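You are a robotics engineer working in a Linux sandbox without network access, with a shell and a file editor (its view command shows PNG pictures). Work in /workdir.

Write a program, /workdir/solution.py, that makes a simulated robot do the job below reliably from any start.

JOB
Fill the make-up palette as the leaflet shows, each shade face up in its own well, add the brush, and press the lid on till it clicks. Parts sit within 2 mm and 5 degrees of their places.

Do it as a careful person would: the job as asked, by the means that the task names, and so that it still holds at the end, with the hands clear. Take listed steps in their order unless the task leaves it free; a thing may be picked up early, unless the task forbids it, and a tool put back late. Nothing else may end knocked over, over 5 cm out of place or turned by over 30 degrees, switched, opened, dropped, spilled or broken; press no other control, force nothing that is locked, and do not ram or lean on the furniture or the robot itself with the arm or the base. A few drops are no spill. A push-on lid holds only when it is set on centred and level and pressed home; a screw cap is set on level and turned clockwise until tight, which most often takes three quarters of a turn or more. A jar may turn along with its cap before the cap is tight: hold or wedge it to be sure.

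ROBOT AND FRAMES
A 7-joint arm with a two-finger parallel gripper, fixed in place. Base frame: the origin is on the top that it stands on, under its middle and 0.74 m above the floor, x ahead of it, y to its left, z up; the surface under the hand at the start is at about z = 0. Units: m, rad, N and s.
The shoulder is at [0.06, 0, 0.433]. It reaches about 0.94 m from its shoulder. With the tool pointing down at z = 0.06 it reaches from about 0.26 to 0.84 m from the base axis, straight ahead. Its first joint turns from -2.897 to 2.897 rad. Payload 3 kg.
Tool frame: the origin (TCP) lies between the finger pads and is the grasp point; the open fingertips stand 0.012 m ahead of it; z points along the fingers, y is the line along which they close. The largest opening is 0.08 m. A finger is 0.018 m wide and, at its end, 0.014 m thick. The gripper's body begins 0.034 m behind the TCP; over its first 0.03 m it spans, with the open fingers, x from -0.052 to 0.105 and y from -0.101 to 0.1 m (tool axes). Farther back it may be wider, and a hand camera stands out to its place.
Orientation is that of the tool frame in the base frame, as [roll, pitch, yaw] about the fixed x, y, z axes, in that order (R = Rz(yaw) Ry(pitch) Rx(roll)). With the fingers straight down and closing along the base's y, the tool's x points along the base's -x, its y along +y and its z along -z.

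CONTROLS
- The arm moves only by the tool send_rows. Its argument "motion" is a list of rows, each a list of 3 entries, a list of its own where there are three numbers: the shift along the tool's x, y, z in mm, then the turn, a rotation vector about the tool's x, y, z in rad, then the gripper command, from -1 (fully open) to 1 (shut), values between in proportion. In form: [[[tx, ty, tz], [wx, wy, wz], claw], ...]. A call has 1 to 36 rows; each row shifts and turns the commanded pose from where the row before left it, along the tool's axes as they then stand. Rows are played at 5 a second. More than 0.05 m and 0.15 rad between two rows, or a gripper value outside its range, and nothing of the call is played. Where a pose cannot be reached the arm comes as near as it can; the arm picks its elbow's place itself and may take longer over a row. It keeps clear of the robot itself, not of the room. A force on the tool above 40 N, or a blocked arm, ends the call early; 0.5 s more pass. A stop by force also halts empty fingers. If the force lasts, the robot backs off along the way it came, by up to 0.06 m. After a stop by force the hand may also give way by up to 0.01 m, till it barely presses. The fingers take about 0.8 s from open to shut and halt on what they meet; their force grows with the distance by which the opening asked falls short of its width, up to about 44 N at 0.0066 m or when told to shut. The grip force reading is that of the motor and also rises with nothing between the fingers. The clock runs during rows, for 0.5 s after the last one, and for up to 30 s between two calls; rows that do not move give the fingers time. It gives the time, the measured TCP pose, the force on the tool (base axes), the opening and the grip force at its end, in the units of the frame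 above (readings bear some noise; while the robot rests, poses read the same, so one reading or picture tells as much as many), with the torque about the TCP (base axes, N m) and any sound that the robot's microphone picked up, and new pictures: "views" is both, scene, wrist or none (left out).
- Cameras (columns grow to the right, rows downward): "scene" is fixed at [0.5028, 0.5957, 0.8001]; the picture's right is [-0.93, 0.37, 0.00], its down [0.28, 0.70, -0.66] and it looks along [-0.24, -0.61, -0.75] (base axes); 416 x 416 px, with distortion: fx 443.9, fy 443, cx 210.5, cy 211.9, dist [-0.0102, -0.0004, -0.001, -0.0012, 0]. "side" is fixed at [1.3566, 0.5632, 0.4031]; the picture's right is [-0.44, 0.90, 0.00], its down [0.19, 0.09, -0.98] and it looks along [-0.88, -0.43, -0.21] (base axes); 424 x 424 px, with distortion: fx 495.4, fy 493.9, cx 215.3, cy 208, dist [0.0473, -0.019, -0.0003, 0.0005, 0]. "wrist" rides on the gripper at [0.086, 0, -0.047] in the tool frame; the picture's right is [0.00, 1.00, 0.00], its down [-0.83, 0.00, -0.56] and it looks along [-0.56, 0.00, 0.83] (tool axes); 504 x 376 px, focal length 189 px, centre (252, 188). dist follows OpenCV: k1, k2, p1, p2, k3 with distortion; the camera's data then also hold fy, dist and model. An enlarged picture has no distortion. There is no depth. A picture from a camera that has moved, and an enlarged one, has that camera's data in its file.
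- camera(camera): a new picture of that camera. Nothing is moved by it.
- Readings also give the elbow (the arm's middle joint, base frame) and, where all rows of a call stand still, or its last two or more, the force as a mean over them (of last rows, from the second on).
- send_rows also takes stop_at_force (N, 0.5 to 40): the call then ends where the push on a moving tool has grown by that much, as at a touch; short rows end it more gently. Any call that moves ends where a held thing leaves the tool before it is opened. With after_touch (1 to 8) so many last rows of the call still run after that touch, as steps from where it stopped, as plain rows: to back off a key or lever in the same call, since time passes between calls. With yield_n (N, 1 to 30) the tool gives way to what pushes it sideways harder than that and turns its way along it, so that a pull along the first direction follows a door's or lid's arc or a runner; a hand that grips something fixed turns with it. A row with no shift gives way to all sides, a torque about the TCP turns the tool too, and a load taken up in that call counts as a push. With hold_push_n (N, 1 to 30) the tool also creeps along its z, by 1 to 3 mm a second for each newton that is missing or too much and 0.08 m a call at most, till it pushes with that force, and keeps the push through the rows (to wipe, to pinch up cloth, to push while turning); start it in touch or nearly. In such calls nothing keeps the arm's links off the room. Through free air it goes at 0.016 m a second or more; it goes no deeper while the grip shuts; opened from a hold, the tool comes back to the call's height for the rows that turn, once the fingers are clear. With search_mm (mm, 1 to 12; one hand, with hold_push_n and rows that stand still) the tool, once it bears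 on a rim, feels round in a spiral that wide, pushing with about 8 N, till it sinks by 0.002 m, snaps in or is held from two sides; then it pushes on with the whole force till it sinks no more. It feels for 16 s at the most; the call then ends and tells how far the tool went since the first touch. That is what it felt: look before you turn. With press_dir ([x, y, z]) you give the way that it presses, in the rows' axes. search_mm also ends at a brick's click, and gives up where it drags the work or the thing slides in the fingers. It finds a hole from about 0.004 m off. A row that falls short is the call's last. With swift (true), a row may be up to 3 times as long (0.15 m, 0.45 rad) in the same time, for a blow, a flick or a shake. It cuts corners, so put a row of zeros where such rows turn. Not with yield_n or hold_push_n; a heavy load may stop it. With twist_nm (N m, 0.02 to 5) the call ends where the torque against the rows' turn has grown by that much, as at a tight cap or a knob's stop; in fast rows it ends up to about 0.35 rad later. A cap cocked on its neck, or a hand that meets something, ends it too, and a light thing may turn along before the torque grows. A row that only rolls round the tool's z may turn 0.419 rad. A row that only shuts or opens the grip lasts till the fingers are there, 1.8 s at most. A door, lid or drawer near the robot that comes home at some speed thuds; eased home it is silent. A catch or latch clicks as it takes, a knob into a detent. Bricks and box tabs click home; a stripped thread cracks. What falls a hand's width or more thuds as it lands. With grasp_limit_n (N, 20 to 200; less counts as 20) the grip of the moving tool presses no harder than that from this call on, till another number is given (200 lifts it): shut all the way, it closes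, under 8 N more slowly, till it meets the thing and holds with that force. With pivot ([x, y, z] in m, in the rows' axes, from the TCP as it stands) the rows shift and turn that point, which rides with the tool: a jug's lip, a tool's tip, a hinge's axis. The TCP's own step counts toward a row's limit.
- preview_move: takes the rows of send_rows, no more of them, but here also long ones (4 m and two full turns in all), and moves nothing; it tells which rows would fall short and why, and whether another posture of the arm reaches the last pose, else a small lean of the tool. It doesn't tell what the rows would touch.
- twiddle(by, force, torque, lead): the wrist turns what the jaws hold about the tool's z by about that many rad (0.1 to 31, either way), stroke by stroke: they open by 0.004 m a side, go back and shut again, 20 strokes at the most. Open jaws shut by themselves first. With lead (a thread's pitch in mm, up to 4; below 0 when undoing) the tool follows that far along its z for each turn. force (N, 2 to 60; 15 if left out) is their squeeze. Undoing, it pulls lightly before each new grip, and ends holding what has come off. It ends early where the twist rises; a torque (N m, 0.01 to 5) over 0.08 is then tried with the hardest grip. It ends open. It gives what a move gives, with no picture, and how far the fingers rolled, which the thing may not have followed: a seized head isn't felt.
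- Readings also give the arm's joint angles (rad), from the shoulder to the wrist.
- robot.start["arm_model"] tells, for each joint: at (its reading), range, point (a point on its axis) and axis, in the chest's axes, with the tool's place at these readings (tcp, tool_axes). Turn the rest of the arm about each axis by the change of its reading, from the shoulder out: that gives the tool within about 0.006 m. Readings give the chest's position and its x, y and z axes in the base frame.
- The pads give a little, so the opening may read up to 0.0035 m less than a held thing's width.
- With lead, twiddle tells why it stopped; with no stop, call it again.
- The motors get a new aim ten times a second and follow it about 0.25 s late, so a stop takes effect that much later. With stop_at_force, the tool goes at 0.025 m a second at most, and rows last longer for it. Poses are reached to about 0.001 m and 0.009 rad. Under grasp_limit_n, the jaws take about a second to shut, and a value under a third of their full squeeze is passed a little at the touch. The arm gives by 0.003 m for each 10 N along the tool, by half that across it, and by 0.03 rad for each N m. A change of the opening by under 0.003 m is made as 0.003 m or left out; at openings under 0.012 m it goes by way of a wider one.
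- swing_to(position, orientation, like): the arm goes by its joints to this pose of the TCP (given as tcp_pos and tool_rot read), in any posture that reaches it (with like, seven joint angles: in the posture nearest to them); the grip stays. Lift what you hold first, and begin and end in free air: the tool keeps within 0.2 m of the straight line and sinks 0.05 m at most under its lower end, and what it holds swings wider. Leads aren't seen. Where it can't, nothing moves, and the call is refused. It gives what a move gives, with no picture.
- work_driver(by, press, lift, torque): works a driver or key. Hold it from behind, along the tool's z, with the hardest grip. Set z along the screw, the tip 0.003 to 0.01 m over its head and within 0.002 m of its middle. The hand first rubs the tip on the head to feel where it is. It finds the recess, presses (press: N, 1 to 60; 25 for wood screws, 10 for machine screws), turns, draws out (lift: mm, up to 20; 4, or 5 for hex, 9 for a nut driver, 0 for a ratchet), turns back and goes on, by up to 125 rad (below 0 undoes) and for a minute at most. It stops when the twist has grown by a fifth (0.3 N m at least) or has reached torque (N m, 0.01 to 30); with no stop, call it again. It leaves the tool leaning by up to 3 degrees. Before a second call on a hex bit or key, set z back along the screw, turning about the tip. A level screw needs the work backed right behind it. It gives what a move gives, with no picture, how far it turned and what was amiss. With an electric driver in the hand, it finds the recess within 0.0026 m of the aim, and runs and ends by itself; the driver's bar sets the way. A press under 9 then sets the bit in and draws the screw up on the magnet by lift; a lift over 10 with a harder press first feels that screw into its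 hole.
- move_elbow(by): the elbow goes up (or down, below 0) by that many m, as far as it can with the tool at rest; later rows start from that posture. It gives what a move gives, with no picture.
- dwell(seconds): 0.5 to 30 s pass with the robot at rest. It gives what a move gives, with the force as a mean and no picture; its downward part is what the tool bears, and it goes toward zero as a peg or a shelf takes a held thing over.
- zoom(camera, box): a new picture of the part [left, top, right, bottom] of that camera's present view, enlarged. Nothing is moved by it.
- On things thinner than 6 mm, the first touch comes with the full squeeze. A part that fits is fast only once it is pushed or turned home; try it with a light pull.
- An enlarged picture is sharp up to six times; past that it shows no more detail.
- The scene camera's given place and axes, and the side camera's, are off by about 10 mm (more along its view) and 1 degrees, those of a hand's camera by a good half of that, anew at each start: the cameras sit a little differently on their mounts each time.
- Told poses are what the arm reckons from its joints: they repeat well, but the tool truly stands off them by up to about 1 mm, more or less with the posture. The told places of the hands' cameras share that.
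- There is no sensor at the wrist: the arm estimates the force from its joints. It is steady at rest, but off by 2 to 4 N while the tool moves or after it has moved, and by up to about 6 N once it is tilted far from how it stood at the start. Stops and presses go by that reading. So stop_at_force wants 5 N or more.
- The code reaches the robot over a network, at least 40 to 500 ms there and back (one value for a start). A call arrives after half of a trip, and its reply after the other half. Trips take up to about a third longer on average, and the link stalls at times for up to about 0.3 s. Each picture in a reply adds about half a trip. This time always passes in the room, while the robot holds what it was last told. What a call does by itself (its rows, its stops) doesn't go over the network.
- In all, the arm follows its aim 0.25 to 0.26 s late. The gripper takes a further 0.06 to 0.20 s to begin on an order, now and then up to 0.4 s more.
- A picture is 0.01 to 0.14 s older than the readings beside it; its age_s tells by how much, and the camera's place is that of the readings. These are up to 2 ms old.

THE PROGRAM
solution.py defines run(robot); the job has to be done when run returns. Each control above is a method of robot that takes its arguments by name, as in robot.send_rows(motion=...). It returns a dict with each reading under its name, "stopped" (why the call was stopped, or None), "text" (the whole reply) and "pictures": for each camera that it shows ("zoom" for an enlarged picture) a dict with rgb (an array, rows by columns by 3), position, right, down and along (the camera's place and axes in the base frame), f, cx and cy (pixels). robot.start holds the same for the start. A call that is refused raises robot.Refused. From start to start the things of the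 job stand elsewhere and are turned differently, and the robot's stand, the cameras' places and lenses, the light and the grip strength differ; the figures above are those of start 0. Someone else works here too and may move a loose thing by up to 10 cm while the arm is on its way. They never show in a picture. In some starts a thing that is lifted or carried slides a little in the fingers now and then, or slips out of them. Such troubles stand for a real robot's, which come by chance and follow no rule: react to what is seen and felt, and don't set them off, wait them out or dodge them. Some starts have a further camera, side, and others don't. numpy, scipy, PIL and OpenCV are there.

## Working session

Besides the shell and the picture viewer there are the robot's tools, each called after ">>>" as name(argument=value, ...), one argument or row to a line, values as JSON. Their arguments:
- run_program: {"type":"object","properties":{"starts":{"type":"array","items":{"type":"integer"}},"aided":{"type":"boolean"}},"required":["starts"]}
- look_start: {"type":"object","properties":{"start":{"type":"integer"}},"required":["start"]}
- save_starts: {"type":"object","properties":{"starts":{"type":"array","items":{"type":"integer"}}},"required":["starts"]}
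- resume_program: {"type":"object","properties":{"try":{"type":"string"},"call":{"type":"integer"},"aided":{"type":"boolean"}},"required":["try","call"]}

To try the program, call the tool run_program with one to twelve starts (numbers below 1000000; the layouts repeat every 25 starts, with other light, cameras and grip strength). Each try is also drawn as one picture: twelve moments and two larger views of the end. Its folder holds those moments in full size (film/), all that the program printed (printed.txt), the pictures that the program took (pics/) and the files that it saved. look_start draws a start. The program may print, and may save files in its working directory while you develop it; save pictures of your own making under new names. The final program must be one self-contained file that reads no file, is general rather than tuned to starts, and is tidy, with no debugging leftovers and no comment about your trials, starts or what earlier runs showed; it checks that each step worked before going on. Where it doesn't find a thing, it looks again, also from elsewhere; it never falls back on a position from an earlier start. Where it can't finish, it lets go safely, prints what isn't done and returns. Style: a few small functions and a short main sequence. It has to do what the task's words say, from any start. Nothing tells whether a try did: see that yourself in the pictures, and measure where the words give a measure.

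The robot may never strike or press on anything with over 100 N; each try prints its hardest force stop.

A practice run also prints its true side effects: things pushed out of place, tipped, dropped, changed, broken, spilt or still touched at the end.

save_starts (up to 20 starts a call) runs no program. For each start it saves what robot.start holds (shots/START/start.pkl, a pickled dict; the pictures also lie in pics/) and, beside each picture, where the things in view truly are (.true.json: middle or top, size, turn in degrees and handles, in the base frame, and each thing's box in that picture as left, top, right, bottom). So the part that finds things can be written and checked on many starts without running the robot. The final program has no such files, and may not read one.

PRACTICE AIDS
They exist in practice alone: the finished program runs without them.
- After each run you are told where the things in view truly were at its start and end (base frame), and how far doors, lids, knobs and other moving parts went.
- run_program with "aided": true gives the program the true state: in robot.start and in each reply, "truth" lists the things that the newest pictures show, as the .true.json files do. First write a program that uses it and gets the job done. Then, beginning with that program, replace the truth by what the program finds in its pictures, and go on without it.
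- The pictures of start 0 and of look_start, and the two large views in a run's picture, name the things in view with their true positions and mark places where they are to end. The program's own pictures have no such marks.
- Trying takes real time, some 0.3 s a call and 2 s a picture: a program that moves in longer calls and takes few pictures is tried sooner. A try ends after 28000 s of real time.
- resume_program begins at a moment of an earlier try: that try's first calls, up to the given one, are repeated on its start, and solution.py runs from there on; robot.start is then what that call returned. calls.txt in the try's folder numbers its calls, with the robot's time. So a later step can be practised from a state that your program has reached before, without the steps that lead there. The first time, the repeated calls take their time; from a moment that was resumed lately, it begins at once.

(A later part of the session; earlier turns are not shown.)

```bash
cd /workdir; cat src/h_steps.py src/z_main.py src/dev.py
```

```text
# ---------------------------------------------------------------- taking and placing

TOUCH = 7  # N


def forget(room, part):
    room.parts = [other for other in room.parts if other is not part]


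def look_again(room, part):
    """Finds a part anew that is not where or as it was thought to be."""
    forget(room, part)
    find_at(room, part.kind, part.pose.p)
    search_around(room, part.kind, part.pose.p)


def seen_from_hand(room, part):
    """The pose of a part as it looks from where the hand is, or None if it is not there as known."""
    kind = part.kind
    picture, step = kind.shown_in(room.picture(part.pose.p, kind.span + 0.05)), max(kind.span / 200, 0.0007)
    _, rough = best_matches([picture], kind.outline, [part.pose], 0.012, step)[0]
    spread = [0.003, 0.003, 1e-6, 1e-6, 1e-6, 1e-6 if kind is PAN else 0.05]
    pose, support = fit([picture.behind(WELL_RIMS)], kind.outline, rough, spread, step * CLOSING_IN)
    log('   pregrasp', (pose.p - part.pose.p) * 1e3, turn_between(part.pose.R, pose.R), support)
    return pose if support > 0.3 and np.linalg.norm(pose.p - part.pose.p) < 0.005 else None


def approach(room, part):
    """Brings the open hand near to the best grip that the arm can reach, and gives that grip."""
    for _ in range(8):
        tool, opening, hold = plan_grip(room, part)
        room.arm.set_jaws(opening)
        if room.visit([backed(tool, 0.055)], onward=[tool]):
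            return tool, opening, hold
        room.failed.append(tool)
    raise Trouble("it is out of reach")


def take(room, part):
    """Grips a part and lifts it clear."""
    arm, kind = room.arm, part.kind
    tool, opening, hold = approach(room, part)
    pose = seen_from_hand(room, part)
    if not pose:
        look_again(room, part)
        raise Trouble("it was no longer where it had been seen")
    tool = pose * (part.pose.inverse * tool)
    arm.go(backed(tool, 0.015), 0.01, stop_at_force=12) or arm.go(tool, 0.004, stop_at_force=TOUCH)
    log('   at grip', arm.pose.inverse(tool.p) * 1e3, turn_between(arm.pose.R, tool.R), np.array(arm.reply["contact_force"]))
    if np.linalg.norm(arm.pose.p - tool.p) > 0.002:
        room.failed.append(tool)
        arm.go(backed(arm.pose, 0.055))
        look_again(room, part)
        raise Trouble("the hand met something on its way down")
    arm.set_jaws(0.0, grasp_limit_n=200 if kind is LID else 28)
    hold = Pose(arm.pose.inverse(tool(hold.p)) * [1, 0, 1], hold.R)
    log('   shut', arm.opening, arm.reply["gripper_force"], kind.width(hold), np.array(arm.reply["contact_force"]), arm.pose.inverse(tool.p) * 1e3)
    forget(room, part)
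    room.held = Part(kind, hold, part.name)
    if not -0.006 < arm.opening - kind.width(hold) < 0.002:
        room.failed.append(tool)
        let_go(room, opening)
        look_again(room, part)
        raise Trouble("the fingers did not close on it as they should")
    room.withdraw()


def let_go(room, opening):
    """Opens the fingers and draws the hand back."""
    room.arm.set_jaws(min(opening, 0.08))
    log('   opened', room.arm.opening, np.array(room.arm.reply["contact_force"]))
    room.held = None
    room.withdraw()


def still_held(room):
    return room.arm.opening > room.held.kind.width(room.held.pose) - 0.007


def look_in_hand(room, picture):
    """Measures how the held part sits in the fingers now."""
    held, kind = room.held, room.held.kind
    if not still_held(room):
        raise Trouble("it slipped out of the fingers")
    picture, step = picture.behind(WELL_RIMS).seen_from(room.arm.pose), max(kind.span / 200, 0.0006)
    guesses = [held.pose.moved(sag * UP, tip * LEFT) for sag in (-0.002, 0.0, 0.003, 0.006) for tip in np.linspace(-0.6, 0.6, 13)]
    slipped = [pose for _, pose in best_matches([kind.shown_in(picture)], kind.outline, guesses, 0.012, step, count=3)]
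    spread = [0.002, 1e-6 if kind is LID else 0.002, 0.002] + [0.05] * 3
    fits = [fit([kind.shown_in(picture)], kind.outline, Pose(pose.p * [1, 0, 1], pose.R), spread, step * CLOSING_IN)
            for pose in (held.pose, *slipped)]
    pose, support = max([(fits[0][0], fits[0][1] + 0.08), *fits[1:]], key=lambda found: found[1])
    log('   in hand', (pose.p - held.pose.p) * 1e3, np.degrees(tipping(held.pose.R[:, 2], pose.R[:, 2])), support, [round(f[1], 2) for f in fits])
    if support < 0.35:
        return
    if kind is PAN:
        pose = Pose(pose.p, turn(tipping(held.pose.R[:, 2], pose.R[:, 2]) * LEFT) @ held.pose.R)
        if held.name == "white" and 0.3 < visible_end(picture, pose) < 0.8 and shows_bottom(picture, pose):
            pose, held.name = turned_over(pose), None
    slide = np.linalg.norm(picture.weighed(held.pose.p, pose.p, [0.0005] * 3) - held.pose.p)
    held.pose = Pose(picture.weighed(held.pose.p, pose.p, 0.0003 + slide * np.array([0.5, 0.5, 1])), pose.R)
    log('      hold', held.pose.p * 1e3, 'slide', slide * 1e3)


def seen_case(room, picture):
    """The small shift by which the case appears to stand off its place."""
    top, held = Pose(CASE_TOP * UP), [room.arm.pose * room.held.solids[0]] if room.held else []
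    picture = picture.behind(*held, *[Pose(-0.001 * UP) * part.solids[0] for part in room.parts])
    outline = case_outline([part.name for part in room.parts if part.placed])
    pose, support = fit([picture], outline, room.case_shift * top, [0.002] * 3 + [1e-6, 1e-6, 0.01], 0.0008 * CLOSING_IN)
    log('   wells', (pose.p - top.p) * 1e3, turn_between(top.R, pose.R), support)
    return (pose * top.inverse).moved((CASE_TOP - pose.p[2]) * UP) if support > 0.45 else room.case_shift


def hover(room, plan, height):
    """Brings the held part to that height over where plan would have it; gives the tool's pose there."""
    for _ in range(4):
        _, tool = plan()
        if tool and room.visit([raised(tool, height)], onward=[tool]):
            return tool
        room.failed += [tool] if tool else []
    raise Trouble("there was no way to its place")


def set_down(room):
    """Sets the held part on a free spot of the board and looks how it has come to lie."""
    arm, held = room.arm, room.held
    look_in_hand(room, room.picture(arm.pose(held.pose.p), held.kind.span + 0.03))
    tool = hover(room, lambda: way_down(room, held, held.pose, free_spots(room, held)), 0.03)
    arm.go(raised(tool, 0.006), 0.008, stop_at_force=12) or arm.go(raised(tool, -0.0007), 0.002, stop_at_force=TOUCH)
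    log('   down', (arm.pose.p - tool.p) * 1e3, np.degrees((tool * held.pose).tilt), np.array(arm.reply["contact_force"]))
    left = Part(held.kind, arm.pose * held.pose)
    let_go(room, held.kind.width(held.pose) + 0.012)
    look_again(room, left)


def aim(room):
    """Holds the part over its place, looks at both and gives the tool's pose that sets it in."""
    arm, held = room.arm, room.held
    for _ in range(3):
        tool = hover(room, lambda: way_in(room, held, held.pose), 0.03)
        target = tool * held.pose
        picture = room.picture((arm.pose(held.pose.p) + target.p) / 2, held.kind.span + 0.05)
        room.case_shift = seen_case(room, picture)
        look_in_hand(room, picture)
        aimed = target * held.pose.inverse
        if held.name and np.linalg.norm(aimed.p - tool.p) < 0.003 and angle(aimed.R[:, 2], tool.R[:, 2]) < 0.05:
            return room.case_shift * aimed.moved(max(tool.p[2] - aimed.p[2], 0) * UP)
    raise Trouble("it does not keep still in the fingers")


def lower(room, tool):
    """Lowers the held part into its place, ever more slowly."""
    arm, held = room.arm, room.held
    depth = CASE_TOP - (tool(held.pose.p)[2] - held.kind.rise(np.eye(3)))
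    (arm.go(raised(tool, depth + 0.011), 0.008, stop_at_force=12) or arm.go(raised(tool, depth + 0.003), 0.004, stop_at_force=12)
     or arm.go(tool, 0.0015, stop_at_force=TOUCH))
    log('   in', (arm.pose.p - tool.p) * 1e3, np.array(arm.reply["contact_force"]), 'depth', depth * 1e3)
    look_in_hand(room, room.picture(held.goal.p, held.kind.span + 0.04))
    lowered = arm.pose * held.pose
    if lowered.tilt > 0.09:  # One side has caught on the rim, so the part lies farther that way than was thought.
        held.pose = arm.pose.inverse * lowered.moved(-0.0008 * unit(lowered.R[:, 2] * [1, 1, 0]))
    if lowered.tilt > 0.09 or arm.pose.p[2] - tool.p[2] > max(depth - 0.001, 0.002):
        room.withdraw()
        raise Trouble("it did not go into its place")


def is_seated(room, part):
    """Whether a part's pose is that of its place, face up."""
    goal = room.case_shift * part.goal
    off = np.abs(part.pose.p - goal.p)
    askew = min(np.linalg.norm(turn_between(goal.R, pose.R)) for _, pose in alike(part.kind, part.pose))
    if part.kind is BRUSH:
        askew = angle(goal.R[:, 0], part.pose.R[:, 0])
    if part.kind is PAN:
        askew = part.pose.tilt
    log('   seated', part.name, (part.pose.p - goal.p) * 1e3, np.degrees(askew))
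    return bool(part.name) and np.hypot(*off[:2]) < 0.002 and off[2] < 0.002 and askew < max(0.0026 / part.kind.span, 0.04)


def confirm(room, part, picture):
    """Checks in a picture, and from closer by if that leaves doubt, that a part sits in its place."""
    kind, goal, picture = part.kind, room.case_shift * part.goal, picture.behind(WELL_RIMS)
    forget(room, part)
    pose, support = fit([kind.shown_in(picture)], kind.outline, goal, [0.001] * 3 + [0.03] * 3,
                        max(kind.span / 200, 0.0008) * CLOSING_IN)
    part.pose = Pose(picture.weighed(goal.p, pose.p, [0.001] * 3), pose.R)
    log('   confirm', support)
    if support > 0.5 and shade(room, kind, picture, part.pose) == part.name and is_seated(room, part):
        room.parts.append(part)
    else:
        look_again(room, Part(kind, part.goal))
    found = room.named(part.name)
    if not (found and is_seated(room, found)):
        raise Trouble("it does not sit in its place")
    found.pose, found.placed = found.goal, True


def press_home(room):
    """Presses on the held lid, harder if need be, till it clicks."""
    for force in (12, 22, 30):
        room.arm.press_down(force)
        log('   pressed', force, room.arm.pose.p * 1e3, np.array(room.arm.reply["contact_force"]), room.arm.heard)
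        if any(sound in room.arm.heard for sound in ("snap", "click")):
            return
    room.withdraw()
    raise Trouble("it did not click")


def put_in(room):
    """Sets the held part into its place, lets go and checks how it sits."""
    held, tool = room.held, aim(room)
    room.arm.heard = ""
    lower(room, tool)
    if held.kind is LID:
        press_home(room)
    let_go(room, held.kind.width(held.pose) + RELEASE)
    confirm(room, held, room.picture(held.goal.p, max(held.kind.span + 0.02, 0.11)))


# ---------------------------------------------------------------- the job

def locate(room, name):
    """The part of that name or, while there is none, one of its kind that lies with its face hidden."""
    kind = next(kind for kind in KINDS if name in kind.shades)
    return room.named(name) or next((part for part in room.parts if part.kind is kind and not part.name), None)


def is_done(room, name):
    return bool(room.named(name) and room.named(name).placed)


def recover(room, failures):
    """Looks for a part that has left the fingers; sets down one that has failed to go in twice."""
    held = room.held
    if held and not still_held(room):
        lost = room.arm.pose(held.pose.p)
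        let_go(room, 0.03)
        search_around(room, held.kind, lost)
    elif held and failures % 2 == 0:
        set_down(room)


def place(room, name):
    """Brings one part into its place, with a new grip where the first one will not do."""
    failures = 0
    for _ in range(16):
        log('==', name, room.held and room.held.name); TAG[0] = name
        if not (room.held or locate(room, name)):
            search_everywhere(room)
            if not locate(room, name):
                raise Trouble(f"the {name} was not found")
        try:
            if not room.held:
                take(room, locate(room, name))
            if room.held.name == name and way_in(room, room.held, room.held.pose)[1]:
                put_in(room)
                return
            set_down(room)
        except Trouble as why:
            print(f"{name}: {why}")
            log('TROUBLE', name, why)
            failures += 1
            with suppress(Trouble):
                recover(room, failures)
        if is_done(room, name):
            return
    raise Trouble(f"the {name} could not be placed")


def check_palette(room):
    """Looks over the filled palette and puts right what no longer sits in its well."""
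    picture = room.look(CASE_TOP * UP, 0.22, 0.27, lambda direction: abs(from_overhead(direction) - 0.3))
    room.case_shift = seen_case(room, picture)
    for name in PLAN:
        try:
            confirm(room, room.named(name), picture)
        except Trouble:
            place(room, name)


def clear_hands(room):
    """Leaves what is still held on what lies below it and takes the hand away."""
    if room.held:
        room.arm.go(raised(room.arm.pose, -0.3), 0.005, stop_at_force=TOUCH)
        let_go(room, room.arm.opening + 0.012)
    room.arm.go(raised(room.arm.pose, 0.08))


def run(robot):
    room = Room(robot)
    try:
        find_case(room)
        TAG[0] = 'search'
        search_everywhere(room)
        for name in PLAN:
            place(room, name)
        TAG[0] = 'check'
        check_palette(room)
        place(room, "lid")
    except Trouble as why:
        print(f"Stopped, because {why}.")
    clear_hands(room)
    left = [name for name in (*PLAN, "lid") if not is_done(room, name)]
    print(f"Not done: {', '.join(left)}." if left else "The palette is filled and its lid has clicked on.")
import pickle as _pk, time as _time
_LOG = open('log.txt', 'w')
def log(*a):
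    print(*[np.round(v, 4).tolist() if isinstance(v, (np.ndarray, float, np.floating)) else v for v in a], file=_LOG, flush=True)
_n = [0]
TAG = ['']
TRUTH = {}
_pic = Arm.picture
def _picture(self, at=None, zoom=1.0):
    p = _pic(self, at, zoom)
    _n[0] += 1
    p.id = _n[0]
    _pk.dump(dict(rgb=p.rgb, f=p.f, cx=p.centre[0] + .5, cy=p.centre[1] + .5, cam=(p.camera.p, p.camera.R), base=(self.base.p, self.base.R),
                  tool=(self.pose.p, self.pose.R), mount=(self.mount.p, self.mount.R), opening=self.opening, at=at, tag=TAG[0],
                  truth=self.reply.get('truth'), joints=self.reply['joint angles']), open(f'p{_n[0]:03d}.pkl', 'wb'))
    log(f'  [pic {_n[0]}]', TAG[0], 't', self.reply['t'], 'cpu', round(_time.process_time(), 1))
    return p
Arm.picture = _picture

def resume(robot, run, pic):
    r = _pk.load(open(f'/workdir/runs/{run}/p{pic:03d}.pkl', 'rb'))
    reply = dict(robot.start); reply["pictures"] = robot.camera(camera="wrist")["pictures"]
    class Proxy:
        start = reply
        def __getattr__(self, k): return getattr(robot, k)
    room = Room(Proxy())
    room.arm.base = Pose(*r['base']); room.arm.mount_error = room.arm.told_mount.inverse * Pose(*r['mount'])
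    room.arm.claw = 1 - reply['opening'] / 0.04
    room.case_colour = r.get('case_colour')
    return room


def log_reply(r):
    extra = [l for l in r["text"].split("\n") if "leant" in l or "short" in l or "touch" in l]
    if r["stopped"] or r.get("heard") or extra: log('      !', r["stopped"], r.get("heard"), extra)
def log_preview(r):
    if "fall short" in r["text"]: log('      preview', r["text"].replace("\n", " | ")[:420])
```

```bash
cd /workdir; cat src/b_vision.py src/e_case.py src/f_find.py; cat tmp/ed.py tmp/ins.sh tmp/lg.sh tmp/off.py tmp/pm.py
```

```text
# ---------------------------------------------------------------- finding outlines in pictures
# An outline is a function of the eye's place in a thing's own frame. It gives the points of the
# edges that are seen from there and their directions, with the plainer side of each on its left.

def edge_maps(picture, area, z, step):
    """For each of twelve directions, a map of how clearly an edge crosses it in the plane at z."""
    flat, seen = picture.from_above(area, z, step)
    blurred = cv2.GaussianBlur(np.log(flat + 25), (0, 0), 0.7)
    dx, dy = (cv2.Sobel(blurred, cv2.CV_32F, *order, scale=1 / 8).reshape(flat.shape) for order in ((1, 0), (0, 1)))
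    slopes = [np.linalg.norm(np.cos(a) * dx + np.sin(a) * dy, axis=2) for a in np.arange(12) * np.pi / 12]
    clear = [np.maximum(slopes[k] - 1.5 * slopes[k - 6], 0) * seen for k in range(12)]
    return [np.float32(c / (c + 0.025)) for c in clear]


def match(picture, outline, poses, reach, step):
    """Slides the outline of each pose over the level plane, by up to reach.

    Gives a map of the best scores and a function that gives the pose behind a cell of that map."""
    middle = np.mean([pose.p for pose in poses], axis=0)
    shapes = []
    for pose in poses:
        points, tangents = outline(pose.inverse(picture.camera.p))
        a, b = (picture.on_plane(picture.project(pose(q)), middle[2]) for q in (points, points + 1e-4 * tangents))
        direction = np.round(heading((b - a).T) / np.pi * 12 + 6).astype(int) % 12
        shapes.append(np.c_[np.round((a - middle)[:, :2] / step).astype(int), direction])
    slide, pad = int(reach / step), min(max(np.abs(shape[:, :2]).max() for shape in shapes), 400)
    half = (slide + pad) * step
    maps = edge_maps(picture, (middle[0] - half, middle[0] + half + step / 2,
                               middle[1] - half, middle[1] + half + step / 2), middle[2], step)
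    scores = np.ones((len(poses), 2 * slide + 1, 2 * slide + 1), np.float32)
    for score, shape in zip(scores, shapes):
        shape = np.clip(shape, -pad, pad) + [pad, pad, 0]
        sector = (shape[:, 2] - np.bincount(shape[:, 2]).argmax() + 1) % 12 // 3
        groups = [shape[sector == k] for k in range(4) if np.sum(sector == k) > 3]
        for group in groups:
            score *= sum(maps[k][y:y + 2 * slide + 1, x:x + 2 * slide + 1] for x, y, k in group) / len(group)
        score **= 1 / len(groups)
    return scores, lambda k, row, column: poses[k].moved(np.array([column - slide, row - slide, 0]) * step)


def best_matches(pictures, outline, poses, reach, step, count=1):
    """The count poses that match best, each slid to its best place, with their scores."""
    scores, pose_at = match(pictures[0], outline, poses, reach, step)
    for picture in pictures[1:]:
        scores += maximum_filter(match(picture, outline, poses, reach, step)[0], (1, 5, 5))
    best = scores.max((1, 2)) / len(pictures)
    return [(best[k], pose_at(k, *np.unravel_index(scores[k].argmax(), scores[k].shape)))
            for k in np.argsort(-best)[:count]]


def find_edges(picture, points, tangents, reach):
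    """Looks across each point, from its plain side on, for the first strong edge.

    Gives its pixel, the normal there and its strength."""
    pixels = picture.project(points)
    along = picture.project(points + 0.0004 * tangents) - pixels
    normals = unit(along)[:, ::-1] * [-1, 1]
    reach = max(reach * picture.f / np.linalg.norm(points.mean(0) - picture.camera.p), 1.5)
    steps = np.arange(-reach - 0.5, reach + 0.51, 0.25)
    profile = np.mean([picture.colours((pixels + k * along)[:, None] + steps[:, None] * normals[:, None])
                       for k in range(-2, 3)], axis=0)
    slope = np.linalg.norm(profile[:, 4:] - profile[:, :-4], axis=2) / np.sqrt(profile.shape[2])
    before, middle, after = slope[:, :-2], slope[:, 1:-1], slope[:, 2:]
    peaks = (middle > before) & (middle >= after) & (middle > 0.35 * slope.max(1, keepdims=True))
    first = np.arange(len(points)), peaks.argmax(1)
    shift = 0.5 * (after - before)[first] / np.maximum((2 * middle - before - after)[first], 1e-6)
    offsets = steps[3:][first[1]] + 0.25 * np.clip(shift, -0.5, 0.5)
    return pixels + offsets[:, None] * normals, normals, middle[first] * peaks.any(1)


def fit(pictures, outline, start, spread, reaches):
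    """Fits a pose to the edges near its outline; spread is how far its six values may be off.

    Each camera but the last may shift a little. Gives the pose and how well the edges bear it
    out, from 0 to 1."""
    spread = np.r_[spread, [0.0002] * 3 * (len(pictures) - 1)]
    x, prior, support = 0 * spread, 1 / np.square(spread), 0.0

    def poses(x):
        return [start.moved(x[:3] + shift, x[3:6]) for shift in (*x[6:].reshape(-1, 3), 0)]

    def misses(x):
        return np.concatenate([np.sum((picture.project(pose(points)) - found) * normals, 1)
                               for pose, (picture, points, found, normals, _) in zip(poses(x), seen)])

    for reach in reaches:
        seen = []
        for picture, pose in zip(pictures, poses(x)):
            points, tangents = outline(pose.inverse(picture.camera.p))
            free = picture.shows(pose(points))
            if free.sum() < 8:
                return pose, 0.0
            points, tangents = points[free], tangents[free]
            seen.append((picture, points, *find_edges(picture, pose(points), tangents @ pose.R.T, reach)))
        strength = np.concatenate([view[-1] for view in seen])
        trust = strength ** 2 / (strength ** 2 + 2)
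        width = reach * picture.f / np.linalg.norm(pose.p - picture.camera.p)
        for scale in np.maximum(width * np.array([1, 0.5, 0.25, 0.15]), 0.5):
            miss = misses(x)
            slopes = np.transpose([(misses(x + d) - miss) / 1e-6 for d in np.eye(len(x)) * 1e-6])
            weight = trust / (1 + (miss / scale) ** 2)
            x = x - np.linalg.solve(slopes.T * weight @ slopes + np.diag(prior), slopes.T @ (weight * miss) + prior * x)
        support = np.mean(trust / (1 + (misses(x) / 0.8) ** 4))
    return poses(x)[-1], support


def fixed_outline(*pieces):
    """An outline that looks the same from everywhere, from points and the ways off their plain sides."""
    points, outward = (np.vstack(part) for part in zip(*pieces))
    return lambda eye: (points, np.cross(UP, outward))


# ---------------------------------------------------------------- finding the case

def case_outline(filled=()):
    """The rims of the empty wells and the faces in the filled ones, about the middle of the case's top."""
    face_up = PAN.seat + PAN.half[2] - CASE_TOP
    pieces = []
    for name, (x, y) in PLAN.items():
        if name not in filled:
            points, out = frame(*SLOT) if name == "brush" else square(SQUARE_WELL, 0) if name in BLUSHERS else ring(WELL_RADIUS, 0, 36)
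            pieces.append((points + [x, y, 0], -out))
        elif name != "brush":
            points, out = square(0.02225, face_up) if name in BLUSHERS else ring(0.0142, face_up, 36)
            pieces.append((points + [x, y, 0], out))
    return fixed_outline(*pieces)


def log_colour(picture, points):
    """The logarithms of red / green, blue / green and green at these points."""
    red, green, blue = np.log(np.median(picture.colours(picture.project(points)), axis=0) + 8)
    return np.array([red - green, blue - green, green])


def calibrate(arm, pictures):
    """Fits the case's pose and the camera's mount to pictures of the wells from several sides.

    Gives the colour of the case, or None if too few of the pictures show it."""
    outline, top = case_outline(), Pose(CASE_TOP * UP)
    points, views, colours = outline(None)[0][::5], [], []
    guesses = [Pose(top(lift * UP), axes) for lift in np.arange(-0.024, 0.025, 0.004)
               for axes in lying((0,), (), range(-5, 6))]
    for picture in pictures:
        _, rough = best_matches([picture], outline, guesses, 0.04, 0.0015)[0]
        case, support = fit([picture], outline, rough, [0.01] * 3 + [0.03] * 3, (0.003, 0.003, 0.002, 0.001, 0.001))
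        log('view', _, support, case.p)
        if support > 0.6:
            told = arm.base.inverse * picture.camera * arm.mount_error.inverse
            views.append((picture, told, picture.project(case(points))))
            colours.append(log_colour(picture, case(frame(0.11, 0.066)[0])))
    if len(views) < 3:
        return None

    def corrected(x):
        return Pose(np.array([x[0], x[1], 0]), turn(x[2] * UP)) * arm.base, Pose(x[3:6], turn(x[6:9]))

    def misses(x):
        base, error = corrected(x)
        out = [picture.project(top(points), (base * told * error).moved(own[:3], own[3:])) - pixels
               for (picture, told, pixels), own in zip(views, x[9:].reshape(-1, 6))]
        return np.r_[np.ravel(out) / 0.3, x / spread]

    spread = np.r_[[0.1] * 3, [0.01] * 3, [0.015] * 3, ([0.0004] * 3 + [0.001] * 3) * len(views)]
    arm.base, arm.mount_error = corrected(least_squares(misses, 0 * spread, x_scale=1e-3).x)
    log('calib', arm.mount_error.p * 1e3)
    return np.mean(colours, axis=0)


def find_case(room):
    """Finds the case, makes its frame the arm's frame and calibrates the hand's camera on it."""
    arm, middle = room.arm, CASE_TOP * UP
    bearing, _, _, yaw, *_ = to_polar(arm.pose)
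    arm.go(from_polar([bearing, 0.33, 0.3, yaw, 0, 0]))
    for bearing in (0.0, 0.8, -0.8, 1.5, -1.5):
        arm.base = Pose(np.zeros(3))
        arm.follow(arm.route(from_polar([bearing, 0.36, 0.36, 0, 0, 0.4]), 0.3))
        guesses = [Pose(turn(bearing * UP) @ [0.35, 0, CASE_TOP], axes) for axes in lying((0,), (), range(0, 360, 3))]
        score, case = best_matches([arm.picture()], case_outline(), guesses, 0.45, 0.003)[0]
        log('spot', score, case.p, heading(case.R[:, 0]))
        if score < 0.3:
            continue
        arm.base = case.moved(-middle).inverse
        outward = heading(-arm.base(SHOULDER))
        sides = [turn((outward + yaw) * UP) @ unit(np.array([0.5, 0, 1])) for yaw in (-1.7, -0.6, 0.6, 1.7)]
        pictures = [room.look(middle, 0.27, 0.3, lambda direction: 3 * angle(direction, side)) for side in sides]
        room.case_colour = calibrate(arm, pictures)
        if room.case_colour is not None:
            return
    raise Trouble("the case was not found")


# ---------------------------------------------------------------- finding the parts

WORK_AREA = box((-0.46, 0.46), (-0.26, 0.215), (-1, 1))
SURVEY = [np.array([x, y, BOARD_TOP]) for k, x in enumerate(np.linspace(0.34, -0.34, 5))
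          for y in (0.115, -0.095)[::(-1) ** k]]
SIDES = (UP, unit(UP - 0.7 * AHEAD), unit(UP + 0.7 * AHEAD), unit(UP + 0.7 * LEFT))
WELL_FLOOR, WELL_RIMS = (Pose(-depth * UP) * FIXTURES[2] for depth in (0.005, 0.0005))
CLOSING_IN = np.array([3, 3, 2, 1, 0.7])  # the reaches of a fit, in steps


def ground(at):
    """The height of the table, the board or the case under a point."""
    return max(solid.reach(UP) for solid in FIXTURES[:3] if solid.distance(at * [1, 1, 0]) <= 0)


def supports(room):
    """What a part may rest on."""
    return [*FIXTURES[:2], WELL_FLOOR, *FIXTURES[3:], *[solid for part in room.parts for solid in part.solids]]


def rests(room, kind, pose):
    """Whether a part in this pose would neither float nor, unless it is hollow, be sunk in something."""
    points = points_of(Part(kind, pose).solids, 0.008)
    gap = min(solid.distance(points).min() for solid in supports(room))
    return gap < 0.008 and (gap > -0.0035 or kind is LID)


def visible_end(picture, pose):
    """1 if the camera looks straight at a part's face, -1 if at its bottom."""
    return unit(pose.inverse(picture.camera.p))[2]


def turned_over(pose):
    return Pose(pose.p, pose.R @ turn(np.pi * AHEAD))


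def shade(room, kind, picture, pose):
    """The name that fits the colour of a part's end that is in view, or None. Bare metal passes as white."""
    end = np.sign(visible_end(picture, pose)) * kind.half[2]
    if kind is BRUSH:
        patch = block((0.02, 0.032), (-0.004, 0.004), (0.004, 0.004), 0.002)
    else:
        patch = np.vstack([ring(kind.half[1] * share, end, 12)[0] for share in (0.25, 0.5, 0.7)])
    patch = pose(patch)[picture.shows(pose(patch))]
    if not len(patch):
        return None
    colour = log_colour(picture, patch) - room.case_colour
    shades = {"white": PAN.shades["white"], **kind.shades}
    name = min(shades, key=lambda name: np.linalg.norm(colour[:2] - shades[name]))
    around = log_colour(picture, pose(ring(1.35 * kind.half[1], end)[0])) - room.case_colour
    log('   shade', name, colour.astype(float), float(colour[2] - around[2]))
    if np.linalg.norm(colour[:2] - shades[name]) > 0.3:
        return None
    return "black" if name == "white" and colour[2] < min(around[2] - 0.45, -0.7) else name


def shows_bottom(picture, pose):
    """Whether the end of a round pan that is seen at a slant has the chamfer of a bottom."""
    ends = sorted([pose, turned_over(pose)], key=lambda pose: visible_end(picture, pose))
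    bottom, face = (fit([picture], PAN.outline, end, [0.002] * 3 + [0.1] * 3, 0.0007 * CLOSING_IN)[1] for end in ends)
    log('   bottom?', bottom, face, visible_end(picture, pose))
    return bottom > max(face + 0.08, 0.7)


def settled(kind, pose):
    """The pose without a turn that means nothing, and flat on its ground if it nearly is so."""
    axes = pose.R
    if kind is PAN:
        axes = turn(heading(axes[:, 2]) * UP) @ turn(pose.tilt * LEFT)
    if kind is BRUSH:
        side = unit(np.cross(UP, axes[:, 0]))
        axes = np.c_[axes[:, 0], side, np.cross(axes[:, 0], side)]
    flat = turn(tipping(axes[:, 2], UP)) @ axes
    height = ground(pose.p) + kind.rise(flat)
    if angle(axes[:, 2], UP) * kind.span < 0.003 and abs(pose.p[2] - height) < 0.002:
        return Pose(np.array([*pose.p[:2], height]), flat)
    return Pose(pose.p, axes)


def best_fit(room, kind, pictures, at, reach):
    """The pose that fits the pictures best, of all the ways in which a part may lie near a point."""
    pictures = [kind.shown_in(picture) for picture in pictures]
    pixel, step = pictures[0].project(at), max(kind.span / 130, 0.001)
    levels = {round(solid.reach(UP), 3) for solid in [*supports(room), FIXTURES[2]]
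              if solid.distance(np.array([*at[:2], solid.pose.p[2]])) < kind.span / 2}
    guesses = [Pose(pictures[0].on_plane(pixel, z + kind.rise(axes)), axes) for axes in kind.lies for z in levels]
    over_rims = [picture.behind(WELL_RIMS) for picture in pictures]
    fits = [fit(over_rims, kind.outline, pose, [0.004] * 3 + [0.15] * 3, step * CLOSING_IN)
            for _, pose in best_matches(pictures, kind.outline, guesses, reach, step, count=8)]
    return max([(pose, support * rests(room, kind, pose)) for pose, support in fits], key=lambda found: found[1])


def slanting(pose, slant, others):
    """The cost of a view: it should be at this slant to a part's ends and away from the other views."""
    taken = [unit(picture.camera.p - pose.p) for picture in others]
    return lambda direction: (2 * abs(np.arccos(abs(direction @ pose.R[:, 2])) - slant)
                              + sum(max(0.9 - angle(direction, other), 0) for other in taken))


def identify(room, kind, pictures, pose):
    """The part that the pictures show in this pose, or turned over, or None."""
    squarest = max(pictures, key=lambda picture: abs(visible_end(picture, pose)))
    name = shade(room, kind, squarest, pose)
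    if kind in (LID, BRUSH):
        return Part(kind, settled(kind, pose), name) if name in kind.shades else None
    if visible_end(squarest, pose) < 0:
        pose = turned_over(pose)
    if kind is PAN:
        slanted = min((picture for picture in pictures if visible_end(picture, pose) > 0),
                      key=lambda picture: abs(visible_end(picture, pose) - 0.6))
        name = None if shows_bottom(slanted, pose) else name
    if name in kind.shades:
        return Part(kind, settled(kind, pose), name)
    return Part(kind, settled(kind, turned_over(pose)))


def inspect(room, kind, at, reach):
    """Looks closely at a point, from more sides where one is not enough. Gives the part there, or None."""
    distance, span = 0.125 + 0.5 * kind.span, kind.span + 2 * reach
    pictures = [room.look(at, distance, span, lambda direction: abs(from_overhead(direction) - 0.45))]
    pose, support = best_fit(room, kind, pictures, at, reach)
    log('  inspect', list(kind.shades)[0], at, '->', pose.p, np.degrees(pose.tilt), support)
    if kind is PAN and support > 0.8 and settled(kind, pose).tilt == 0:
        name = shade(room, kind, pictures[0], pose)
        if name not in (None, "white", "black"):
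            return Part(kind, settled(kind, pose), name)
    if support < 0.6:
        pose = Pose(np.array([*at[:2], ground(at) + kind.rise(np.eye(3))]))
    slant = 0.9 if kind is PAN else 0.5
    pictures.append(room.look(pose.p, distance, span, slanting(pose, slant, pictures)))
    pose, support = best_fit(room, kind, pictures, at, reach)
    log('     2nd', pose.p, np.degrees(pose.tilt), support)
    if support < 0.42:
        return None
    if kind is PAN and (support < 0.7 or not 0.4 < abs(visible_end(pictures[1], pose)) < 0.75):
        pictures.insert(0, room.look(pose.p, distance, 0.055, slanting(pose, slant, pictures)))
        pose, support = best_fit(room, kind, pictures, pose.p, 0.008)
        log('     3rd', pose.p, np.degrees(pose.tilt), support)
    return identify(room, kind, pictures, pose) if support > 0.42 else None


def find_at(room, kind, at, reach=0.025):
    """Notes and gives the part that lies at a point, if there is one and the camera can get there."""
    with suppress(Trouble):
        part = inspect(room, kind, at, reach)
        if part:
            room.parts = [other for other in room.parts if not part.name or other.name != part.name] + [part]
            log('FOUND', part.name, part.pose.p, np.degrees(part.pose.tilt), np.degrees(heading(part.pose.R[:, 0])))
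        return part


def likely_spots(room, kind, picture, at):
    """The points near at where a picture may show a part of that kind, each with its score."""
    picture = kind.shown_in(picture).behind(*[solid for part in room.parts for solid in part.solids])
    lies = lying((0, 50, 90), range(0, 360, 30)) if kind is PAN else kind.lies
    height = BOARD_TOP + kind.rise(np.eye(3)) - (0.006 if kind is PAN else 0)
    step = max(kind.span / 130, 0.0012)
    scores, pose_at = match(picture, kind.outline, [Pose(np.array([*at[:2], height]), axes) for axes in lies], 0.15, step)
    best = scores.max(0)
    peaks = np.argwhere((best == maximum_filter(best, int(0.7 * kind.span / step))) & (best > 0.3))
    spots = [(best[row, column], pose_at(0, row, column).p) for row, column in peaks]
    return [(score - 0.4 * (ground(spot) > BOARD_TOP), spot) for score, spot in spots if WORK_AREA.distance(spot) < 0]


def missing(room, kind):
    return len(kind.shades) - sum(part.kind is kind for part in room.parts)


def search(room, centres, side=UP, patience=5):
    """Takes wide pictures of these points from that side and inspects what may be a missing part."""
    views = []
    for at in centres:
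        with suppress(Trouble):
            views.append((room.look(at, 0.33, 0.31, lambda direction: angle(direction, side)), at))
    for kind in (kind for kind in KINDS if missing(room, kind) > 0):
        spots = [spot for picture, at in views for spot in likely_spots(room, kind, picture, at)]
        tried, misses = [], 0
        for score, spot in sorted(spots, key=lambda spot: -spot[0]):
            if missing(room, kind) <= 0 or misses >= patience:
                break
            known = [solid.distance(spot) - 0.012 for part in room.parts for solid in part.solids]
            if min(known + [np.linalg.norm(spot - other) - 0.02 for other in tried], default=1) > 0:
                log(' spot', score, spot)
                tried.append(spot)
                misses += not find_at(room, kind, spot)


def search_around(room, kind, at):
    """Looks for a part that was last seen at a point."""
    for side in SIDES[:2]:
        if missing(room, kind) > 0:
            search(room, [np.array([*at[:2], BOARD_TOP])], side, patience=3)


def search_everywhere(room):
    """Surveys the work place, from one side after another while a part is missing."""
    for count, side in enumerate(SIDES):
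        if any(missing(room, kind) > 0 for kind in KINDS):
            search(room, SURVEY, side, patience=5 + 4 * count)


def sub(f,a,b,n=1):
    f='/workdir/src/'+f; s=open(f).read(); assert s.count(a)>=1,(f,a); open(f,'w').write(s.replace(a,b) if n==0 else s.replace(a,b,n))
A,B,C,D,E,F,G,H,Z='a_core.py b_vision.py c_parts.py d_room.py e_case.py f_find.py g_plan.py h_steps.py z_main.py'.split()
#!/bin/bash
for d in runs/$1*; do echo "## $d"; awk '/^==/{n=$2} /slide/{h=$(NF)} /^   in \[/{print n, "slide", h, $0} /TROUBLE| ! |preview|no clear/{print}' $d/log.txt | sed 's/the force on the tool changed by as much as was asked.*tool got/touch/' | cut -c1-${2:-130} | uniq | head -${3:-40}; done
#!/bin/bash
# lg.sh run -> the notable lines
for d in runs/$1*; do echo "#### $d $(tail -400 $d/log.txt | grep '\[pic' | tail -1)"; grep -n "TROUBLE\| ! \|^ *down" $d/log.txt | cut -c1-130; done
import sys,glob,pickle,time,importlib.util,os
import numpy as np
from PIL import Image, ImageDraw
src=''.join(open(f).read() for f in sorted(glob.glob('/workdir/src/[a-y]_*.py')))
exec(compile(src,'sol','exec'),globals())
def log(*a): print(*[np.round(v, 4).tolist() if isinstance(v, (np.ndarray, float,np.floating)) else v for v in a])
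def load(d,i):
    if not os.path.isdir(d): d=sorted(glob.glob(f'/workdir/runs/{d}'))[-1]
    r=pickle.load(open(f'{d}/p{i:03d}.pkl','rb')); p=Picture(r,Pose(*r['cam'])); p.r=r; p.base=Pose(*r['base']); p.tool=Pose(*r['tool']); p.tag=r['tag']; return p
def draw(p,items,scale=1,crop=None):
    im=Image.fromarray(p.rgb).resize((int(504*scale),int(376*scale)),Image.BICUBIC); D=ImageDraw.Draw(im)
    for it in items:
        outline,pose,col=it[:3]
        pts=outline(pose.inverse(p.camera.p))[0]
        for u,v in (p.project(pose(pts))+.5)*scale: D.ellipse([u-.7,v-.7,u+.7,v+.7],fill=col)
        if len(it)>3: D.text(tuple((p.project(pose.p)+.5)*scale+[8,8]),it[3],fill=col)
    return im if crop is None else im.crop([int(c*scale) for c in crop])
def sheet(ims,cols,out='/workdir/tmp/m.png'):
    w=max(i.width for i in ims);h=max(i.height for i in ims)
    W=Image.new('RGB',(w*cols,h*((len(ims)+cols-1)//cols)))
    for k,i in enumerate(ims): W.paste(i,(w*(k%cols),h*(k//cols)))
    W.save(out)
def dataset(pat='009*'):
    for d in sorted(glob.glob(f'/workdir/runs/{pat}')):
        T=pickle.load(open(d+'/truth.pkl','rb')); n=len(glob.glob(d+'/p[0-9]*.pkl'))
        yield d.split('/')[-1],T,[load(d,i) for i in range(1,n+1)]
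def tpose(p,t): return p.base*Pose(np.array(t['centre']),turn(np.radians(t['yaw'])*UP))
def rectimg(p,pose,z,hx,hy,res):
    x,y=np.meshgrid(np.arange(-hx,hx,res),np.arange(hy,-hy,-res))
    uv=p.project(pose(np.dstack([x,y,0*x+z]))).astype(np.float32)
    return Image.fromarray(cv2.remap(p.rgb,uv,None,cv2.INTER_CUBIC))
import json
def truth0(start):
    T={}
    for f in glob.glob(f'/workdir/shots/{start%25}/pics/*.true.json'):
        for t in json.load(open(f))['things']: T[t['name']]=t
    return T

def recal(run,ids=(2,3,4,5,6,7,8),verbose=False):
    """returns all pictures of an old run with a fresh calibration"""
    outline=case_outline(); pts=outline(None)[0][::4]
    d=sorted(glob.glob(f'/workdir/runs/{run}'))[-1]; n=len(glob.glob(d+'/p[0-9]*.pkl'))
    P=[load(d,i) for i in range(1,n+1)]
    last=P[5]; M=Pose(*last.r['mount']); V=[]; B=last.base
    for p in P:
        p.camera=B*p.base.inverse*p.camera*Pose(*p.r['mount']).inverse*M; p.tool=B*p.base.inverse*p.tool; p.base=B
    for i in ids:
        p=P[i-1]; t=Pose(CASE_TOP*UP)
        if p.shows(t(pts)).mean()<0.45: continue
        s,q=best_matches([p],outline,[t.moved(z*UP) for z in (0,0.003,0.006)],0.012,0.0015)[0]
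        pose,sup=fit([p],outline,q,[0.01]*3+[0.1]*3,(0.003,0.003,0.002,0.001,0.001))
        if sup>0.8:
            ok=p.shows(pose(pts)); V.append((p,ok,p.project(pose(pts[ok]))))
    def res(x):
        case=Pose(np.array([x[0],x[1],CASE_TOP]),turn(x[2]*UP)); e=Pose(x[3:6],turn(x[6:9]))
        o=[(p.project(case(pts[ok]),(p.camera*e).moved(w[:3],w[3:]))-px).ravel()/.3 for (p,ok,px),w in zip(V,x[9:].reshape(-1,6))]
        return np.r_[np.concatenate(o),x[6:9]/.004,x[9:]/np.tile([.0004]*3+[.001]*3,len(V))]
    x=least_squares(res,np.zeros(9+6*len(V)),x_scale=1e-3).x
    F=Pose(np.array([x[0],x[1],0]),turn(x[2]*UP)).inverse; e=Pose(x[3:6],turn(x[6:9]))
    if verbose: print(run,len(V),(x[:9]*1e3).round(1))
    for p in P:
        p.camera=F*p.camera*e; p.tool=F*p.tool; p.base=F*p.base; p.mount=M*e
    return P
def recald():
    for run,(T,L) in pickle.load(open('/workdir/tmp/recal.pkl','rb')).items():
        P=[]
        for k,(rgb,f,c,cam,base,tag,tool) in enumerate(L):
            p=Picture(dict(rgb=rgb,f=f,cx=c[0]+.5,cy=c[1]+.5),Pose(*cam)); p.base=Pose(*base); p.tag=tag; p.tool=Pose(*tool); p.id=k+1; P.append(p)
        yield run,T,P
import sys,pickle,glob
from PIL import Image, ImageDraw
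# pm.py out cols scale dir:ids ...
out,cols,scale=sys.argv[1],int(sys.argv[2]),float(sys.argv[3])
ims=[]
for a in sys.argv[4:]:
    d,ids=a.split(':'); d=sorted(glob.glob(f'/workdir/runs/{d}'))[-1]
    for r in ids.split(','):
        r=[int(v) for v in r.split('-')]
        for i in range(r[0],r[-1]+1):
            try: p=pickle.load(open(f'{d}/p{i:03d}.pkl','rb'))
            except FileNotFoundError: continue
            im=Image.fromarray(p['rgb']); im=im.resize((int(im.width*scale),int(im.height*scale)),Image.LANCZOS)
            ImageDraw.Draw(im).text((2,2),f"{d.split('/')[-1]} {i} {p['tag']}",fill='yellow'); ims.append(im)
w,h=ims[0].size
W=Image.new('RGB',(w*cols,h*((len(ims)+cols-1)//cols)))
for k,i in enumerate(ims): W.paste(i,(w*(k%cols),h*(k//cols)))
W.save(out)
```

```bash
cd /workdir; ls runs | tail -8; python3 tmp/tab.py 2>&1 | head -60
```

```text
019_start0
019_start1
019_start2
020_start2
021_start2
021_start26
021_start5
021_start7
0 case [0.294, -0.082, 0.025] -135.0 robot in board [ 0.15 -0.31] 16
     lid(243,90,36,y0,t0,r0.41) leaf(-1,285,133,y0,t0,r0.61) brus(-47,129,24,y7,t11,r0.48) pan(270,-115,23,y-2,t0,r0.23) pan(190,-115,23,y1,t0,r0.19)
     purple(-290,-183,14) r0.46 t43; brown(-35,-194,6) r0.22 t0;
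1 case [0.4, -0.266, 0.025] 180.0 robot in board [ 0.4  -0.31] 16
     lid(243,90,36,y0,t0,r0.43) leaf(-0,285,133,y0,t0,r0.71) brus(-109,105,24,y-47,t0,r0.65) pan(270,-115,23,y-2,t0,r0.23) pan(190,-115,23,y1,t0,r0.28)
     pink(-329,116,24) r0.84 t0; brown(-175,-183,14) r0.59 t43; black(-232,117,24) r0.76 t0;
2 case [0.266, 0.2, 0.025] -90.0 robot in board [ 0.2  -0.31] 16
     lid(243,90,36,y0,t0,r0.40) leaf(0,285,133,y0,t0,r0.62) brus(-108,145,24,y-164,t0,r0.55) pan(357,-35,23,y24,t0,r0.31) pan(190,-115,23,y1,t0,r0.19)
     brown(-376,-100,14) r0.61 t50; teal(-336,-180,15) r0.55 t52; black(-374,31,15) r0.67 t56;
3 case [0.294, -0.082, 0.025] -135.0 robot in board [ 0.15 -0.31] 16
     lid(243,90,36,y0,t0,r0.41) MISSING palette leaflet brus(-187,-30,24,y176,t0,r0.44) pan(270,-115,23,y-2,t0,r0.23) pan(190,-115,23,y1,t0,r0.19)
     orange(-83,-217,6) r0.25 t0;
4 case [0.4, -0.266, 0.025] 180.0 robot in board [ 0.4  -0.31] 16
     lid(291,40,36,y16,t0,r0.36) leaf(-0,285,133,y0,t0,r0.71) brus(-100,119,24,y166,t0,r0.66) pan(270,-115,23,y-2,t0,r0.23) pan(190,-115,23,y1,t0,r0.28)
     pink(-345,4,24) r0.81 t0; brown(-374,-136,15) r0.79 t58; teal(-296,-180,15) r0.71 t53;
5 case [0.4, -0.266, 0.025] 180.0 robot in board [ 0.4  -0.31] 15
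     lid(243,90,36,y0,t0,r0.43) MISSING palette leaflet brus(-122,115,24,y102,t0,r0.67) pan(270,-115,23,y-2,t0,r0.23) pan(374,-49,18,y-90,t38,r0.26)
     white(-35,-185,15) r0.45 t90; orange(-363,-39,24) r0.81 t0; pink(-385,44,6) r0.86 t0; teal(-386,-145,6) r0.80 t0;
6 case [0.259, -0.117, 0.025] -135.0 robot in board [ 0.1  -0.31] 16
     lid(243,90,36,y0,t0,r0.42) leaf(33,292,133,y0,t0,r0.60) brus(-71,157,24,y168,t0,r0.49) pan(270,-115,23,y-2,t0,r0.26) pan(191,-115,23,y1,t0,r0.21)
     orange(-86,-166,24) r0.23 t0;
7 case [0.259, -0.117, 0.025] -135.0 robot in board [ 0.1  -0.31] 16
     lid(298,67,36,y-3,t0,r0.42) leaf(-77,294,133,y0,t0,r0.63) brus(-66,79,24,y-7,t0,r0.42) pan(270,-115,23,y-2,t0,r0.26) pan(191,-115,23,y1,t0,r0.21)
     purple(-235,-179,15) r0.36 t56; brown(-376,-156,15) r0.50 t90; blue(-76,-201,6) r0.21 t0; black(-375,91,14) r0.62 t49;
8 case [0.365, -0.011, 0.025] -135.0 robot in board [ 0.25 -0.31] 14
     lid(243,90,36,y0,t0,r0.40) MISSING palette leaflet brus(-88,122,24,y70,t0,r0.55) pan(346,-41,23,y94,t0,r0.28) pan(190,-114,23,y1,t0,r0.20)
    
9 case [0.294, -0.082, 0.025] -135.0 robot in board [ 0.15 -0.31] 16
     lid(288,76,36,y167,t0,r0.41) leaf(-1,285,133,y0,t0,r0.61) brus(-137,131,24,y144,t0,r0.52) pan(270,-115,23,y-2,t0,r0.23) pan(190,-115,23,y1,t0,r0.19)
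     white(-157,-205,5) r0.32 t177; purple(-86,-198,5) r0.26 t177;
10 case [0.33, -0.047, 0.025] -135.0 robot in board [ 0.2  -0.31] 15
     lid(243,89,36,y0,t0,r0.40) MISSING palette leaflet brus(-77,111,24,y-130,t0,r0.50) pan(270,-115,23,y-2,t0,r0.20) pan(9,-161,23,y-180,t0,r0.24)
     brown(-204,-183,14) r0.42 t46;
11 case [0.266, 0.4, 0.025] -90.0 robot in board [ 0.4  -0.31] 14
     lid(243,90,36,y0,t0,r0.43) MISSING palette leaflet brus(-77,118,24,y-111,t0,r0.64) pan(348,-37,23,y-71,t0,r0.27) pan(190,-115,23,y1,t0,r0.28)
     white(-376,-56,14) r0.82 t49; pink(-262,141,24) r0.80 t0; purple(-342,-207,5) r0.75 t177; black(-289,79,24) r0.79 t0;
12 case [0.266, 0.4, 0.025] -90.0 robot in board [ 0.4  -0.31] 15
     lid(243,90,36,y0,t0,r0.43) MISSING palette leaflet brus(-48,138,24,y-22,t101,r0.63) pan(-40,-176,21,y-23,t33,r0.46) pan(374,-60,18,y90,t38,r0.25)
     white(-376,-127,14) r0.80 t48; pink(-316,-4,24) r0.78 t0; purple(-331,-54,24) r0.77 t0; black(-244,126,24) r0.78 t0;
13 case [0.365, -0.011, 0.025] -135.0 robot in board [ 0.25 -0.31] 16
     lid(243,90,36,y0,t0,r0.40) leaf(0,285,133,y0,t0,r0.64) brus(-85,157,24,y14,t0,r0.57) pan(16,-162,23,y85,t0,r0.27) pan(190,-114,23,y1,t0,r0.20)
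     brown(-301,-184,15) r0.56 t90;
14 case [0.3, -0.266, 0.025] 180.0 robot in board [ 0.3  -0.31] 16
     lid(243,90,36,y0,t0,r0.40) leaf(-0,285,133,y0,t0,r0.66) brus(-52,116,24,y61,t0,r0.55) pan(270,-115,23,y-2,t0,r0.19) pan(190,-115,23,y1,t0,r0.22)
     white(-91,-199,5) r0.41 t177;
15 case [0.266, 0.4, 0.025] -90.0 robot in board [ 0.4  -0.31] 16
     lid(243,90,36,y0,t0,r0.43) leaf(0,285,133,y0,t0,r0.71) brus(-184,74,24,y-142,t0,r0.70) pan(270,-115,23,y-2,t0,r0.23) pan(190,-115,23,y1,t0,r0.28)
     pink(-269,143,24) r0.81 t0; teal(-378,-52,14) r0.82 t44; blue(-310,-179,15) r0.72 t55; black(-347,104,24) r0.85 t0;
16 case [0.3, -0.266, 0.025] 180.0 robot in board [ 0.3  -0.31] 16
     lid(308,130,33,y-93,t6,r0.44) leaf(-0,285,133,y0,t0,r0.66) brus(-190,91,24,y10,t0,r0.63) pan(270,-115,23,y-2,t0,r0.19) pan(190,-115,23,y1,t0,r0.22)
    
17 case [0.259, -0.117, 0.025] -135.0 robot in board [ 0.1  -0.31] 16
     lid(299,54,36,y1,t0,r0.41) MISSING palette leaflet brus(-28,131,24,y-14,t0,r0.46) pan(270,-115,23,y-2,t0,r0.26) pan(191,-115,23,y1,t0,r0.21)
     white(-170,-180,15) r0.30 t49; orange(-227,-179,15) r0.35 t55; teal(-318,-203,5) r0.43 t177; blue(-67,-209,6) r0.19 t0;
18 case [0.266, 0.4, 0.025] -90.0 robot in board [ 0.4  -0.31] 15
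     lid(243,90,36,y0,t0,r0.43) MISSING palette leaflet brus(-137,108,24,y127,t11,r0.68) pan(270,-115,23,y-2,t0,r0.23) pan(-40,-217,5,y177,t0,r0.45)
     orange(-377,-142,14) r0.79 t45; pink(-352,57,24) r0.84 t0; black(-331,115,24) r0.84 t0;
Traceback (most recent call last):
  File "/workdir/tmp/tab.py", line 15, in <module>
    b,R,c=frame(T)
```

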